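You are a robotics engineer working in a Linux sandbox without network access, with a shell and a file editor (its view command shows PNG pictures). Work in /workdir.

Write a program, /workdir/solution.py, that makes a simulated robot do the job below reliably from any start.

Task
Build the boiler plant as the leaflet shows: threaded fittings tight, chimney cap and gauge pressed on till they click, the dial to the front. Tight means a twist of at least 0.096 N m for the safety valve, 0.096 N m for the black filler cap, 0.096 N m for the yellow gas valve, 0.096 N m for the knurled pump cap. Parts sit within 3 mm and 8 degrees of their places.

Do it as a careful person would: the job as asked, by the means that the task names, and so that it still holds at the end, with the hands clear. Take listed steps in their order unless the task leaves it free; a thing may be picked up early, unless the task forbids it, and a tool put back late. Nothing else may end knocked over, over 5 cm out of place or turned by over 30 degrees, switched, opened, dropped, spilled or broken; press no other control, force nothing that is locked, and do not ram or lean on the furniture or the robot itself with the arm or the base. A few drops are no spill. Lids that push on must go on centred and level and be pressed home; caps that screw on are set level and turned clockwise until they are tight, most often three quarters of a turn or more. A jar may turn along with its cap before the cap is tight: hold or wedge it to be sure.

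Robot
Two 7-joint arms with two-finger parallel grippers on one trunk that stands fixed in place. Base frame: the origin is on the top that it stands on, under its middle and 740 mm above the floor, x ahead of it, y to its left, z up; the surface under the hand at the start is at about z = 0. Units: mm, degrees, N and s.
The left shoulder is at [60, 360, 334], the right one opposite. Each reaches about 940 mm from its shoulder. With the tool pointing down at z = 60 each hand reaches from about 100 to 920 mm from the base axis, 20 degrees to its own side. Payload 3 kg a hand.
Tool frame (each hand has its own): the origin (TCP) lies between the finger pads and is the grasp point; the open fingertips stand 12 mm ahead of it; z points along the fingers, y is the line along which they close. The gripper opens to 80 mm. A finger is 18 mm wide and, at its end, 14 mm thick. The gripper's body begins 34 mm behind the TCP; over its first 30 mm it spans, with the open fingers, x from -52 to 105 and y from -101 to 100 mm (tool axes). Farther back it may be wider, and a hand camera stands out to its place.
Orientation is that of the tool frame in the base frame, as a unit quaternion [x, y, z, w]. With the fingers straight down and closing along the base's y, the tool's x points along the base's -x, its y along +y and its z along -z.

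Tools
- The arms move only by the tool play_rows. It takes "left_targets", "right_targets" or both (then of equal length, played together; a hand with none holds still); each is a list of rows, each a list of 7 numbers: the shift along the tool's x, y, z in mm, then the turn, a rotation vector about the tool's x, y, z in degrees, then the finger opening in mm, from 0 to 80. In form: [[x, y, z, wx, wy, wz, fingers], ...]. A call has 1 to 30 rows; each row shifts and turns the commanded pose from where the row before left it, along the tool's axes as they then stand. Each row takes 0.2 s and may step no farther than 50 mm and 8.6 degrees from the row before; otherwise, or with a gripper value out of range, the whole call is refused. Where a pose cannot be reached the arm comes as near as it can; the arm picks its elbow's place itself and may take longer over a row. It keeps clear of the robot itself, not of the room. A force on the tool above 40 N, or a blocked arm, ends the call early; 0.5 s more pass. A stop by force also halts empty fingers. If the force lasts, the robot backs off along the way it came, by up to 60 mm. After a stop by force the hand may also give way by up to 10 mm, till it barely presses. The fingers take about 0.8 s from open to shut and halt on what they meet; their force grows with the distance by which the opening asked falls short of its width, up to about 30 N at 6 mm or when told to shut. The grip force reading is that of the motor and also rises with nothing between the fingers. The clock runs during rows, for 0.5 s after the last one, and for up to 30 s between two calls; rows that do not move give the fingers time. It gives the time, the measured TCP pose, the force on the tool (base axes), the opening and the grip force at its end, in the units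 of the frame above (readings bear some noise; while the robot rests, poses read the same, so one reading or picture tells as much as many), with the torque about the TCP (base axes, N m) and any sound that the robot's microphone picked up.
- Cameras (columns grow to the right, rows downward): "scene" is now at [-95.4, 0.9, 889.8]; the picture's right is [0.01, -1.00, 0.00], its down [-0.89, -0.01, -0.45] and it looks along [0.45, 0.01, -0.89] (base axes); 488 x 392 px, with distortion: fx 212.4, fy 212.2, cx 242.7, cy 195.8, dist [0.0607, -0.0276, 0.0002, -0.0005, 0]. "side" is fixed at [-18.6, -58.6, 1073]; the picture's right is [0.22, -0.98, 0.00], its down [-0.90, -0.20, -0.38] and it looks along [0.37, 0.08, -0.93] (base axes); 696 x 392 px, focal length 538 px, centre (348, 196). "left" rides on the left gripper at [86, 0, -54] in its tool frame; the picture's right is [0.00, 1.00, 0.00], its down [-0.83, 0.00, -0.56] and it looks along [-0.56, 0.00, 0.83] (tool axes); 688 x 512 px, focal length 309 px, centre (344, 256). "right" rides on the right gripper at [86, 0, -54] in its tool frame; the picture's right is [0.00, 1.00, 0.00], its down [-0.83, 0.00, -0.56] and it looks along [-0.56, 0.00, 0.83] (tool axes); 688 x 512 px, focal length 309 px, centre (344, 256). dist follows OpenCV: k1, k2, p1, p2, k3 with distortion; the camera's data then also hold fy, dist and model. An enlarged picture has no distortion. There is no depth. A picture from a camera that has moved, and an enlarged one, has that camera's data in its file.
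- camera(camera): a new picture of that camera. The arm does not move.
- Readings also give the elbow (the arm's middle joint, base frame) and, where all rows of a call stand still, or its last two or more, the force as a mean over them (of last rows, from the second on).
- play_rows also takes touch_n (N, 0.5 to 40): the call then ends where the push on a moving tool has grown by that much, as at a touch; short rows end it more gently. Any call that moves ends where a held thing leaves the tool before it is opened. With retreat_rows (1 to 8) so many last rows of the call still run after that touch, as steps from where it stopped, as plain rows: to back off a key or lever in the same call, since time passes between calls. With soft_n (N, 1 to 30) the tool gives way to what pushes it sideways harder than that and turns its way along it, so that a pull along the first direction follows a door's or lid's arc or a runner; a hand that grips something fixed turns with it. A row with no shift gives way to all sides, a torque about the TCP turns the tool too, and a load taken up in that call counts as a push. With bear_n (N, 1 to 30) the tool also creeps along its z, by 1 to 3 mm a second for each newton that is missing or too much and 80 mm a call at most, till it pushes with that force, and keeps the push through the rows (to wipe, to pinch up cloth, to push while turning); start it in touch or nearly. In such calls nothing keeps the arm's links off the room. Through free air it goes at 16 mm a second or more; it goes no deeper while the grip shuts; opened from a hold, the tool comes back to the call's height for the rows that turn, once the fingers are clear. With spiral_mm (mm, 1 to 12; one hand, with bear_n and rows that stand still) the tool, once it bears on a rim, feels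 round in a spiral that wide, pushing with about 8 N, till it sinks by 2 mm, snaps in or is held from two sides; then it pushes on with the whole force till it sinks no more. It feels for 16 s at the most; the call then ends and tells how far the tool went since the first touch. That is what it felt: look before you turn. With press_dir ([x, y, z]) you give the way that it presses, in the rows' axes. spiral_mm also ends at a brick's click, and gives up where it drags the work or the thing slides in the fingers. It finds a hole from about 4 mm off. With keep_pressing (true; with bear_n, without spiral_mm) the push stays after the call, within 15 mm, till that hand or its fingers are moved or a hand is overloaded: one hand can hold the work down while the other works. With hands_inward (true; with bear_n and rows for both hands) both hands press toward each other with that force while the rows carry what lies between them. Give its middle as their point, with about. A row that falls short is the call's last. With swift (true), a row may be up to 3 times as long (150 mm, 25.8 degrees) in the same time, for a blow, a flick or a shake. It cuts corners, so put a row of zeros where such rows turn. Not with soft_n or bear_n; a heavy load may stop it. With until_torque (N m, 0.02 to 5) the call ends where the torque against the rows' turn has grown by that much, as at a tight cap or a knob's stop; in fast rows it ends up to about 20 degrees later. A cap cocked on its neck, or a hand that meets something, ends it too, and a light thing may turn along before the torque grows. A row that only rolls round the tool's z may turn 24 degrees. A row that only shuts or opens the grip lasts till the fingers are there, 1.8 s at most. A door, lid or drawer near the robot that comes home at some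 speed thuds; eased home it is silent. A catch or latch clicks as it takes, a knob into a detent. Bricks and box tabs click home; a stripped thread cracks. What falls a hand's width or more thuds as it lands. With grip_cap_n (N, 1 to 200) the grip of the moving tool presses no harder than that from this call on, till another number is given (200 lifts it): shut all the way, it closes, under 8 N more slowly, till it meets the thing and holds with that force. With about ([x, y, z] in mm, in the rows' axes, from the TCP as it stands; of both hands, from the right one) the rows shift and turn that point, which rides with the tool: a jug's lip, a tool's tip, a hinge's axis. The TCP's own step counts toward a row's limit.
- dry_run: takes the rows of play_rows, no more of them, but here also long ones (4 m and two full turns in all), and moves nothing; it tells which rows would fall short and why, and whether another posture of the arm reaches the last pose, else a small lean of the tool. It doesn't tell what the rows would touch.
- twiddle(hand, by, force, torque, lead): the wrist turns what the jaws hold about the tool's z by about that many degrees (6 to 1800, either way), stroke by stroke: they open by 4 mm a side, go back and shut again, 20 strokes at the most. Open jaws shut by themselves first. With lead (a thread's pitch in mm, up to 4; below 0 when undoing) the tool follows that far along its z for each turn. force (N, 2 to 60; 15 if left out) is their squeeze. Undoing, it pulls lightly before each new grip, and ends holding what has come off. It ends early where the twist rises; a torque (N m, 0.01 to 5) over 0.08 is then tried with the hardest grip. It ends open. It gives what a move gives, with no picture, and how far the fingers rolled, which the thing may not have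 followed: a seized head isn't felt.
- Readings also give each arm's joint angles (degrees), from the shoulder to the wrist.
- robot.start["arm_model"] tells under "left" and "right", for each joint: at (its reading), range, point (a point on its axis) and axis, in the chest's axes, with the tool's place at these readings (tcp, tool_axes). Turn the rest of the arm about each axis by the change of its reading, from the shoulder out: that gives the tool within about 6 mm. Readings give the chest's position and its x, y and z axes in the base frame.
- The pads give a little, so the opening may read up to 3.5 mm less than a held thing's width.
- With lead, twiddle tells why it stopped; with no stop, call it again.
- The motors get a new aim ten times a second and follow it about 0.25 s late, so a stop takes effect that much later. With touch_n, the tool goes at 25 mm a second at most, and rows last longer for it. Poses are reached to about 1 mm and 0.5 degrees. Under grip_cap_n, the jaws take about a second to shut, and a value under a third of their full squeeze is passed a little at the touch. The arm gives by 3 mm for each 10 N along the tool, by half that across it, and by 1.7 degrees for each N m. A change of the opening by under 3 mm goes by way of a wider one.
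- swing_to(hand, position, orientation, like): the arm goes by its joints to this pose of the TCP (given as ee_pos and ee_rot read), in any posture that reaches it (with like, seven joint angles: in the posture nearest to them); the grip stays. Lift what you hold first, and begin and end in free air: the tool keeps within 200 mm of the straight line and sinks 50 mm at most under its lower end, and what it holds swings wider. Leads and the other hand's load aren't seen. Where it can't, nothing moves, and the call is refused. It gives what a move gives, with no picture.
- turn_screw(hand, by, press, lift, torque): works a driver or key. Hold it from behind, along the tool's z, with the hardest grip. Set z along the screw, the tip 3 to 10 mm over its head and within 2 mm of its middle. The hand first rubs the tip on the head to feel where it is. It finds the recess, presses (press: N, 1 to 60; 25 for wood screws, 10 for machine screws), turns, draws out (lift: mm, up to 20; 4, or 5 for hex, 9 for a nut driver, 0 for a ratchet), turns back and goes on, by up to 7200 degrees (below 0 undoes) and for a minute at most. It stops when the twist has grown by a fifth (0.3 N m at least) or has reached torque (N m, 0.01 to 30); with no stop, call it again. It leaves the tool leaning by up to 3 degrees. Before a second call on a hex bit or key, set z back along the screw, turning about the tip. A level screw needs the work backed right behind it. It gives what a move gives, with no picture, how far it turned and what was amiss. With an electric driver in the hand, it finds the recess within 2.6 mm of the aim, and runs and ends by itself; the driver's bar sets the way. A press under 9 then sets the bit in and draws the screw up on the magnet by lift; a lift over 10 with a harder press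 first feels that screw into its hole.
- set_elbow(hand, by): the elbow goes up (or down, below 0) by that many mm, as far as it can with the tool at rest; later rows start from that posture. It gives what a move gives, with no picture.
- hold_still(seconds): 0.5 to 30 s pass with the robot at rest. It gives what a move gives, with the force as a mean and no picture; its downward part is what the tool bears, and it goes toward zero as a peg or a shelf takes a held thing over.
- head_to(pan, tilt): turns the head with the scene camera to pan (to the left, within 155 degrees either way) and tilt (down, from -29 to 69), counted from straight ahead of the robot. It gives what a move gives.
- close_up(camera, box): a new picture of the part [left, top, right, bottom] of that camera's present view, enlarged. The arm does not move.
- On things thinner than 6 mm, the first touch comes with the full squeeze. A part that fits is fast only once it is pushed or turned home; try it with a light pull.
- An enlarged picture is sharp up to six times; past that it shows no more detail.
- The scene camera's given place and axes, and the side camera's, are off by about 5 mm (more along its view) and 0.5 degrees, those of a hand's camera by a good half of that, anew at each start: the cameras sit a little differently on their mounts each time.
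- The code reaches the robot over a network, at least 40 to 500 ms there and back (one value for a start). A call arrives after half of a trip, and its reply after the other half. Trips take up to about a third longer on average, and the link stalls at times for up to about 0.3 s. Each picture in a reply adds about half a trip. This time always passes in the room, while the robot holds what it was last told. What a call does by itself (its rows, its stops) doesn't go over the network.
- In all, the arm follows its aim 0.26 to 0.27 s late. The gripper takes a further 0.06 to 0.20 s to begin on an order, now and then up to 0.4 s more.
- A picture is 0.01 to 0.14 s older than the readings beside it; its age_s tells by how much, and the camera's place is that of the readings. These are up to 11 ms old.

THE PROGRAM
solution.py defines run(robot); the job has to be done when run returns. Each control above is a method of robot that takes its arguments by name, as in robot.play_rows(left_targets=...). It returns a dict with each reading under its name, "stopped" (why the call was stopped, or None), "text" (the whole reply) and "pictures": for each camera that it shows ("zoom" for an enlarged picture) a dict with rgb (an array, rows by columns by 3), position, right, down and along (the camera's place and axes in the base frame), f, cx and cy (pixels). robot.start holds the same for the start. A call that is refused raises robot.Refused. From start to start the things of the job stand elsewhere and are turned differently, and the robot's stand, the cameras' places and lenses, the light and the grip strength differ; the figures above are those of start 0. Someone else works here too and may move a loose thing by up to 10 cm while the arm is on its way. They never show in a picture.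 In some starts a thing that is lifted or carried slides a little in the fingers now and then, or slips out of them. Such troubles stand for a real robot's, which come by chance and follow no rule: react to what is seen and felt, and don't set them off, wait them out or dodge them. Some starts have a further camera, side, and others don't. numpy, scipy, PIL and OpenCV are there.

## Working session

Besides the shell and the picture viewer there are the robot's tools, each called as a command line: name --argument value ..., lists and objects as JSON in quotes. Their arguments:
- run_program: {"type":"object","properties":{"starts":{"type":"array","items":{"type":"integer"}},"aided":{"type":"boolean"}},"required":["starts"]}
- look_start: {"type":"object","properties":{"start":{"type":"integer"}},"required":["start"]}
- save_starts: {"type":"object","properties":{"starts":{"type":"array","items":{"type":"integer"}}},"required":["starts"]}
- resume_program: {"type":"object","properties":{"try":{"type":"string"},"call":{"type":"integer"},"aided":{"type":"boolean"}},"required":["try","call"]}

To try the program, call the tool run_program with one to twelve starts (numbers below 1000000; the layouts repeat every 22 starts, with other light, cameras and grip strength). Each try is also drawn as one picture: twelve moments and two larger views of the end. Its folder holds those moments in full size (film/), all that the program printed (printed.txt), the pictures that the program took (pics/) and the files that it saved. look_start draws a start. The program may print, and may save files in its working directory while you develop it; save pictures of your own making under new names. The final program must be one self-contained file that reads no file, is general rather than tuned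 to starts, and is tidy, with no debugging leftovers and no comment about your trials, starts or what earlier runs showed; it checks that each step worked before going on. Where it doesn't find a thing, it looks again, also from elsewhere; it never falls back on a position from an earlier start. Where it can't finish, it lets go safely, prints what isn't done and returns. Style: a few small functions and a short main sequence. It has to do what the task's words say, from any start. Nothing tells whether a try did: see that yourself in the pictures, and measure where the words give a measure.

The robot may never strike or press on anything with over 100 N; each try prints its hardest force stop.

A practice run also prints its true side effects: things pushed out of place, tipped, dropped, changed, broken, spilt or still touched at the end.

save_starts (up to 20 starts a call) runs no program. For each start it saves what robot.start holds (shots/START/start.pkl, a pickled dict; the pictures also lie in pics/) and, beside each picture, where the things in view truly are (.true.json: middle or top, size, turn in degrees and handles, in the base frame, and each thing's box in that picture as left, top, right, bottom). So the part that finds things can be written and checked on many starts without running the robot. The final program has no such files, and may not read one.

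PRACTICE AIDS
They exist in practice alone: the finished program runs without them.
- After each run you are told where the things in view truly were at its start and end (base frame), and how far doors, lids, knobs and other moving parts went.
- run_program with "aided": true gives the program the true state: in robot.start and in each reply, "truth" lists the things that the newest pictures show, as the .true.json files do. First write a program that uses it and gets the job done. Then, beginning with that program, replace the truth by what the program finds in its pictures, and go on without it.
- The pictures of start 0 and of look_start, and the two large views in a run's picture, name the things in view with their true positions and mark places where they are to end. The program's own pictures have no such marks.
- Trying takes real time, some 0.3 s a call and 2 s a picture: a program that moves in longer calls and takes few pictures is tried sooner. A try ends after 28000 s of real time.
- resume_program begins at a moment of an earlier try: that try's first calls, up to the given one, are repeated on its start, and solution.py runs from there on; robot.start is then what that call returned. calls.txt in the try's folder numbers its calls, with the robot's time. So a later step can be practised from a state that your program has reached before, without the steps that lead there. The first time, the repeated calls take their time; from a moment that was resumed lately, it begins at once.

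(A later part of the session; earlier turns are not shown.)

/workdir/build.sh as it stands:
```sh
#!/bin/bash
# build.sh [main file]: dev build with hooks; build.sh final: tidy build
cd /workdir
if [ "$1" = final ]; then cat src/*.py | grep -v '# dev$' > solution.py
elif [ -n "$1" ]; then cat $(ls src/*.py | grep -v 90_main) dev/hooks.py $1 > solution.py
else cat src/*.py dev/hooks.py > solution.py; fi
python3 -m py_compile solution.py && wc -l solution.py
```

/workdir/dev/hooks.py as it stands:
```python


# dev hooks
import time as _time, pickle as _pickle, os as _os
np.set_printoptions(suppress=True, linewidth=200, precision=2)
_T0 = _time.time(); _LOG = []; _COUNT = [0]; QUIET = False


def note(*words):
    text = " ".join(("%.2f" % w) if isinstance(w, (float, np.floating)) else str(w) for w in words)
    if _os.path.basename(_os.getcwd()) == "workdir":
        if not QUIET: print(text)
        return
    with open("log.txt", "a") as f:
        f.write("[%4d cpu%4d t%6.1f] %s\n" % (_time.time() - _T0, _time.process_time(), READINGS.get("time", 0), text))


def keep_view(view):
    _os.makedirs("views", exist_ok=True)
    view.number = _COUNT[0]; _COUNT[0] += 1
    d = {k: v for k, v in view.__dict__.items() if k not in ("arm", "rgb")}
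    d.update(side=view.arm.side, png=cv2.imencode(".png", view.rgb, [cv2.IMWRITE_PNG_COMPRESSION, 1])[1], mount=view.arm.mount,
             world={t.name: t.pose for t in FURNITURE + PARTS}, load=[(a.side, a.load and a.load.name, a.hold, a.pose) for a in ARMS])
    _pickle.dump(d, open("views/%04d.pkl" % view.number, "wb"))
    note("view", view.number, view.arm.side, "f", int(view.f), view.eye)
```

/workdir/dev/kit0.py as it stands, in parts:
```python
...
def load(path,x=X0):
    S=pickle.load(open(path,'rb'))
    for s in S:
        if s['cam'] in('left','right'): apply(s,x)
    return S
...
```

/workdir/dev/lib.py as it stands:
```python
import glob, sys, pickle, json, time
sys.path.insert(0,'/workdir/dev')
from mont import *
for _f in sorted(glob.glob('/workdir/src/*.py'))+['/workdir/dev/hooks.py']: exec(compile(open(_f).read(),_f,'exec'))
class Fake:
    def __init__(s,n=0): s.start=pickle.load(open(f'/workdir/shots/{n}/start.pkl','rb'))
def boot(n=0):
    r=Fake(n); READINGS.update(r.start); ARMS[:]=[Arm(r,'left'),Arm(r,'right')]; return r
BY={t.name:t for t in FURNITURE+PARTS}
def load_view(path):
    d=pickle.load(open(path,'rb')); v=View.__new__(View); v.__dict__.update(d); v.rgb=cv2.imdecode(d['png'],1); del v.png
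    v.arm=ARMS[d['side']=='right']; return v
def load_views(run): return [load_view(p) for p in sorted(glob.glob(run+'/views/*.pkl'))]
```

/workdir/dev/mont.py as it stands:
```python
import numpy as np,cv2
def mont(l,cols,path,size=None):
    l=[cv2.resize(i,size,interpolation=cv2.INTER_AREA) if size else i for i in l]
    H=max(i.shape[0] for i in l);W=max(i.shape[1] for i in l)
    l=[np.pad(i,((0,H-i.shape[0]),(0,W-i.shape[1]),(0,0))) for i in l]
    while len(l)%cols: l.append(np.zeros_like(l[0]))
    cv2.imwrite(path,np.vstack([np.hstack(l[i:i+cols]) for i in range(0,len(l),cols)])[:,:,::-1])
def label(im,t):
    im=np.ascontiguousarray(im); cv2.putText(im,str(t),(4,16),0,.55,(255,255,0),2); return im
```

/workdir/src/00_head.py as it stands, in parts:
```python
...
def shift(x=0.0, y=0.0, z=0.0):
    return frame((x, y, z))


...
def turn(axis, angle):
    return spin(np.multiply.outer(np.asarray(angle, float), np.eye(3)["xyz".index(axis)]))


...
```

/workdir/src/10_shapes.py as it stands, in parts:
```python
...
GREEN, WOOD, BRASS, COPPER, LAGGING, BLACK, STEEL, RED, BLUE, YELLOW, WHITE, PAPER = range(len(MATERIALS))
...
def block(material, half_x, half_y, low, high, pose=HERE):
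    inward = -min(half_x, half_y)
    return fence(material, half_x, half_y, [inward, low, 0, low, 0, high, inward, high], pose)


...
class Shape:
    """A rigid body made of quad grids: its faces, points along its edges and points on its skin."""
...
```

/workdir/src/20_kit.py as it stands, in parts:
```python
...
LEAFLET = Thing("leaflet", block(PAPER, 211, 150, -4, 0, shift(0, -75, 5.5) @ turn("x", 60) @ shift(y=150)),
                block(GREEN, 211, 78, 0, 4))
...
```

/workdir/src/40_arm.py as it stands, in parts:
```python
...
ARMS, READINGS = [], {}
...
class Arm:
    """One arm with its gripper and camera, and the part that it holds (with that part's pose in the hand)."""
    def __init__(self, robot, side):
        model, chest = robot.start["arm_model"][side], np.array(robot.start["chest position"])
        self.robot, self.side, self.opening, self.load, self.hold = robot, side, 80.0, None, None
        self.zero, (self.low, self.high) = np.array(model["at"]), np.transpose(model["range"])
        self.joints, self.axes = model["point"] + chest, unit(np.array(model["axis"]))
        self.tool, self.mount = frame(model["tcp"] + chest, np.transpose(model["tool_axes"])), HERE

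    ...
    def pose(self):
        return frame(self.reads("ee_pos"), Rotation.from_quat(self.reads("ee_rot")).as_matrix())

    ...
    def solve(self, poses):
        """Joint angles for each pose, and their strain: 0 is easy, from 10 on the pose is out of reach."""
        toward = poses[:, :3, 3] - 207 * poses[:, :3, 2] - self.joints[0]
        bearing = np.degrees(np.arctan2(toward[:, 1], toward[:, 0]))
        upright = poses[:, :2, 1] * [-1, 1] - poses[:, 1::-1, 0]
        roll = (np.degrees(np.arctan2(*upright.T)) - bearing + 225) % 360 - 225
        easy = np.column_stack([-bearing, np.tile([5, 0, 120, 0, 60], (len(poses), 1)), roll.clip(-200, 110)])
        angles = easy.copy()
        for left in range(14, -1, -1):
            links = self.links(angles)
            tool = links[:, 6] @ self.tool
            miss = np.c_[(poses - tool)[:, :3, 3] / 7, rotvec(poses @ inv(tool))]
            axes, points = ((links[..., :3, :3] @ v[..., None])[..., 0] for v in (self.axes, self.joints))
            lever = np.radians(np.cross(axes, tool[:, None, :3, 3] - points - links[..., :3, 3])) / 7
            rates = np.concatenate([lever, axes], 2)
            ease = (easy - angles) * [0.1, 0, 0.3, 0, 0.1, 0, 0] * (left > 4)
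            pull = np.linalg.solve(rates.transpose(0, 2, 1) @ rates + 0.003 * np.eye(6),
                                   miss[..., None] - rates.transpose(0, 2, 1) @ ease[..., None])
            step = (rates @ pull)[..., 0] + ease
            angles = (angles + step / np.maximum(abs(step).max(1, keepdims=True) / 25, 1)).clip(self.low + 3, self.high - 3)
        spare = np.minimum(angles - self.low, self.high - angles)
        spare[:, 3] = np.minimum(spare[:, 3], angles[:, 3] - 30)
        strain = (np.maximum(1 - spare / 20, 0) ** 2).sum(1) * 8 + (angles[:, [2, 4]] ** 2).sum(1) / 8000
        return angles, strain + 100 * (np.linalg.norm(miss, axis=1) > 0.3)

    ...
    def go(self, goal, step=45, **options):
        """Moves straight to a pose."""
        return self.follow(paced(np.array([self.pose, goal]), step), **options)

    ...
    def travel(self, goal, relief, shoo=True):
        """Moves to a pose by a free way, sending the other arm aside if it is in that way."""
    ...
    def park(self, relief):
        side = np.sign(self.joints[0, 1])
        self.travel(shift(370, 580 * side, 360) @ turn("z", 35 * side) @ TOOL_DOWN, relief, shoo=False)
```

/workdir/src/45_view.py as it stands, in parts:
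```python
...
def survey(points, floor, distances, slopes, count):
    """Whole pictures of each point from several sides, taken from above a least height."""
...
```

```bash
cd /workdir; grep travel runs/013_start0/log.txt | cut -c1-200; grep -c play runs/013_start0/log.txt; python3 - <<'EOF'
exec(open('/workdir/dev/lib.py').read())
boot(0); V=load_views('runs/013_start0')
mont([label(v.rgb[::-1,::-1].copy(),v.number) for v in V[:20]],4,'tmp/a.png',(480,357))
EOF
```

```text
[   4 cpu   0 t   6.3] travel left 0.71 0.23 [-35.37 -31.07  -0.   144.98   0.    66.1   -0.38] [-15.3 -32.8 -17.9 144.9 -10.4  66.9   8.4]
[   8 cpu   0 t   9.8] travel right 1.75 0.14 [-11.14 -33.49 -21.43 144.66 -12.6   67.46  10.64] [-16.6 -32.9 -16.7 145.2  -9.6  66.8   7.9]
[  12 cpu   0 t  14.3] travel left 3.00 0.25 [ 18.14 -43.77   0.14 146.48  -1.53  85.14 -11.53] [ 16.1 -43.4   1.8 146.4  -0.4  84.6 -12.5]
[  19 cpu   0 t  21.7] travel left 0.46 0.55 [  17.44   -0.34    0.01  114.06    0.4    75.28 -177.69] [  41.    -0.4  -23.3  114.1   -0.2   75.3 -177.6]
[  24 cpu   1 t  25.9] travel left 2.24 0.22 [ -13.22  -29.44   -0.55  144.01    8.11   69.97 -121.79] [  15.9  -33.7  -26.4  144.6   -6.3   69.5 -108.6]
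[  29 cpu   1 t  30.9] travel right 2.04 0.38 [  4.7  -44.65  10.54 146.43   4.91  85.39 -18.98] [ 13.6 -43.5   3.6 146.4   0.5  84.8 -13.6]
[  36 cpu   1 t  38.4] travel right 1.77 0.31 [   7.48   -0.36    9.95  114.06    0.46   75.28 -177.72] [  37.3    0.1  -19.9  113.7    0.6   75.5 -177.9]
[  41 cpu   1 t  43.2] travel right 0.87 0.53 [  -1.39  -13.94   -3.06  129.58    5.41   71.26 -141.36] [  26.4  -16.3  -29.   130.    -1.4   70.3 -135.7]
[  45 cpu   1 t  46.6] travel right 1.00 0.35 [ -13.49  -24.07  -15.72  159.76   -5.98   62.7  -173.19] [  11.6  -30.3  -42.1  159.   -19.5   65.8 -161.7]
[  50 cpu   1 t  49.2] travel right 0.63 0.28 [  -6.34  -25.2    -6.1   161.36   -7.09   62.58 -187.12] [  22.6  -30.4  -36.7  160.7  -22.1   65.9 -174.4]
[  54 cpu   1 t  52.5] travel right 1.57 0.33 [  -5.93   -8.07   -7.54  142.27   -2.23   44.89 -146.83] [  22.5   -9.8  -35.9  141.9   -8.6   45.7 -141.8]
[  61 cpu   1 t  60.5] travel right 0.86 0.38 [ -3.58 -13.88  -3.62 156.28  -0.4   38.36  38.23] [ -0.5 -14.   -7.  156.4  -1.8  38.   39.4]
[  65 cpu   2 t  64.1] travel right 1.61 0.52 [ 13.17 -18.67  20.34 151.58   9.46  47.23  25.98] [ 23.7 -17.7   9.9 151.5   4.5  46.8  29.5]
[  71 cpu   2 t  68.8] travel right 1.44 0.39 [-35.36 -30.25  87.67 149.18  19.51  36.07  80.14] [  9.2  -3.7  37.5 148.7 -27.3  37.8 113.9]
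[  79 cpu   2 t  77.7] travel right 1.51 0.48 [  18.25  -10.03   23.85  152.88   15.15   54.57 -164.62] [  30.3   -9.3   11.3  152.8   12.3   54.5 -162.8]
[  85 cpu   2 t  82.6] travel right 1.22 0.16 [   8.13   -9.     55.4   141.6     3.61   62.19 -195.22] [  42.2   -5.6   21.5  141.7   -2.    62.3 -190.6]
[  96 cpu   2 t  92.6] travel right 0.99 0.34 [-11.14 -33.49 -21.43 144.66 -12.6   67.46  10.64] [-32.1 -30.8  -3.  144.7  -1.8  66.4   1. ]
[  99 cpu   2 t  96.4] travel left 2.15 0.45 [  41.65   -9.25   -0.07  153.09   10.39   53.74 -160.88] [  54.4   -9.8  -13.   153.2    7.9   53.8 -159.1]
[ 106 cpu   2 t 101.3] travel left 1.26 0.10 [  63.72   -5.1    -0.05  141.59   -4.15   62.24 -188.8 ] [  65.3   -4.9   -1.8  141.3   -4.3   62.3 -189. ]
[ 118 cpu   2 t 110.1] travel left 0.50 0.45 [ 31.33 -18.61  -0.02 152.66   0.38  46.92  16.04] [ 29.8 -18.4   1.7 152.4   0.7  47.2  15.8]
[ 122 cpu   2 t 113.3] travel left 1.18 0.22 [ 50.   -14.86   1.17 156.02 -29.71  39.71 104.34] [ 24.1 -17.2  28.2 157.  -18.2  36.7  96.1]
[ 127 cpu   2 t 117.4] travel left 3.92 0.61 [ -5.62 -18.47  -0.07 152.69   1.27  46.15  68.42] [  2.3 -17.9  -8.2 152.5  -1.5  45.6  70.3]
[ 136 cpu   3 t 124.8] travel left 1.34 0.52 [ -34.46    2.03    0.84  134.2    19.03   56.08 -136.02] [   5.8    2.2  -39.4  134.3   20.4   56.3 -137.2]
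[ 140 cpu   3 t 128.2] travel left 2.20 0.41 [ -31.32  -21.31    0.02  158.15   -0.47   62.17 -181.02] [   5.7  -26.9  -38.5  157.5  -16.6   65.  -167.2]
[ 146 cpu   3 t 132.7] travel left 0.33 0.25 [ -54.7   -26.09   -0.47  162.35    6.99   61.86 -164.38] [ -14.8  -34.4  -43.6  162.   -16.6   63.5 -144.3]
41
```

View /workdir/tmp/a.png

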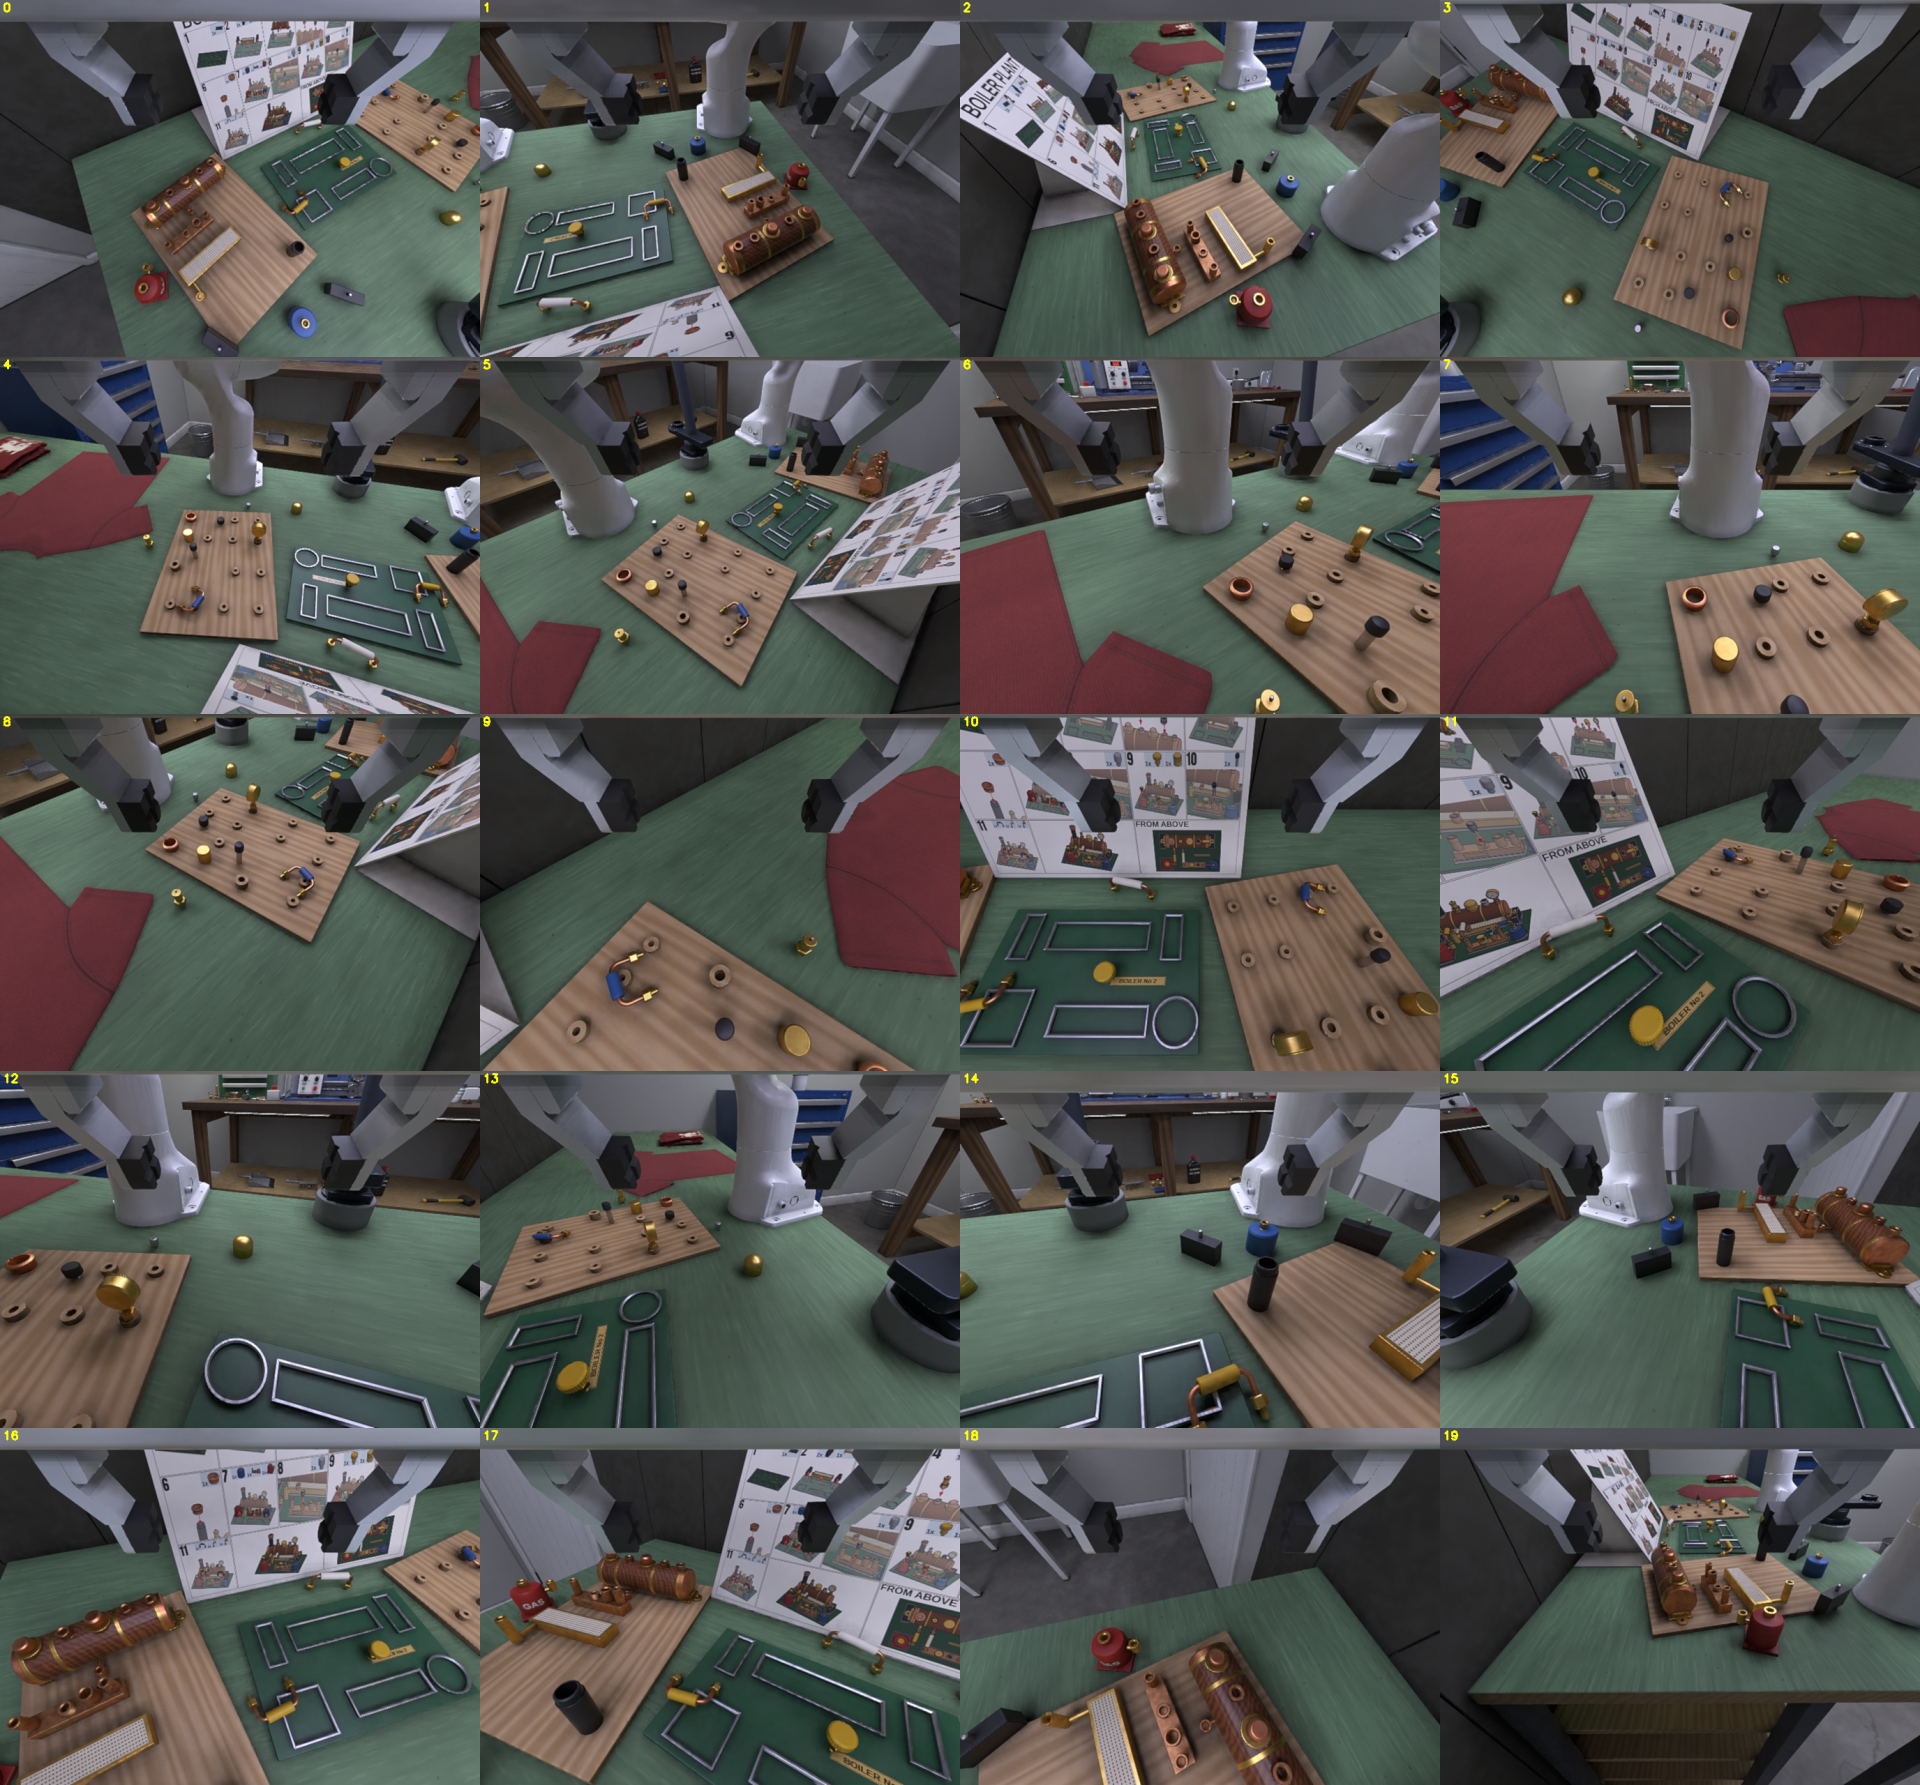

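```bash
cd /workdir; python3 -c "
import pickle,numpy as np
np.set_printoptions(suppress=True,precision=2,linewidth=150)
s=pickle.load(open('shots/0/start.pkl','rb'))
m=s['arm_model']['right']
for k in ('at','range','axis'): print(k,np.array(m[k]).T)
"
```

```text
at [  6.88   7.39   5.57 114.84  -0.84  57.8   12.86]
range [[-164.  -99. -164.    6. -164.  -33. -209.]
 [ 164.   99.  164.  174.  164.  179.  119.]]
axis [[ 0.   -0.12  0.13 -0.21  0.82 -0.22  0.  ]
 [ 0.    0.99  0.02  0.98  0.19  0.97  0.  ]
 [ 1.    0.    0.99  0.01 -0.53  0.   -1.  ]]
```

```bash
cd /workdir; python3 - <<'EOF'
p='/workdir/src/40_arm.py'; s=open(p).read()
s=s.replace("""roll = (np.degrees(np.arctan2(*upright.T)) - bearing + 225) % 360 - 225
        easy = np.column_stack([-bearing,""","""roll = (self.sign * (np.degrees(np.arctan2(*upright.T)) - bearing) + 225) % 360 - 225
        easy = np.column_stack([-self.sign * bearing,""")
s=s.replace("""        self.zero, (self.low, self.high) =""","""        self.sign = 1 if side == "left" else -1
        self.zero, (self.low, self.high) =""")
s=s.replace("""        side = np.sign(self.joints[0, 1])
        self.travel(shift(370, 580 * side, 360) @ turn("z", 35 * side)""","""        self.travel(shift(370, 580 * self.sign, 360) @ turn("z", 35 * self.sign)""")
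open(p,'w').write(s)
EOF
cat > dev/m_survey.py <<'EOF'


def run(robot):
    READINGS.update(robot.start)
    ARMS[:] = [Arm(robot, "left"), Arm(robot, "right")]
    for arm in ARMS:
        arm.go(shift(z=max(320 - arm.pose[2, 3], 0)) @ arm.pose)
    pts = np.array([(360, 270, 0), (360, -270, 0)], float)
    survey(pts, 280, [420, 480], [55, 65, 75], 3)
    LEAFLET.shape = Shape(block(PAPER, 140, 310, 0, 275)); LEAFLET.pose = shift(610, 0, 0)
    pts = np.array([(230, -430, 0), (490, -400, 0), (440, -130, 0), (220, -150, 0), (220, 150, 0), (440, 130, 0), (490, 430, 0), (230, 470, 0)], float)
    survey(pts, 100, [290, 340], [52, 62], 2)
    robot.head_to(pan=150, tilt=-29)
EOF
./build.sh dev/m_survey.py
```

```text
772 solution.py
```

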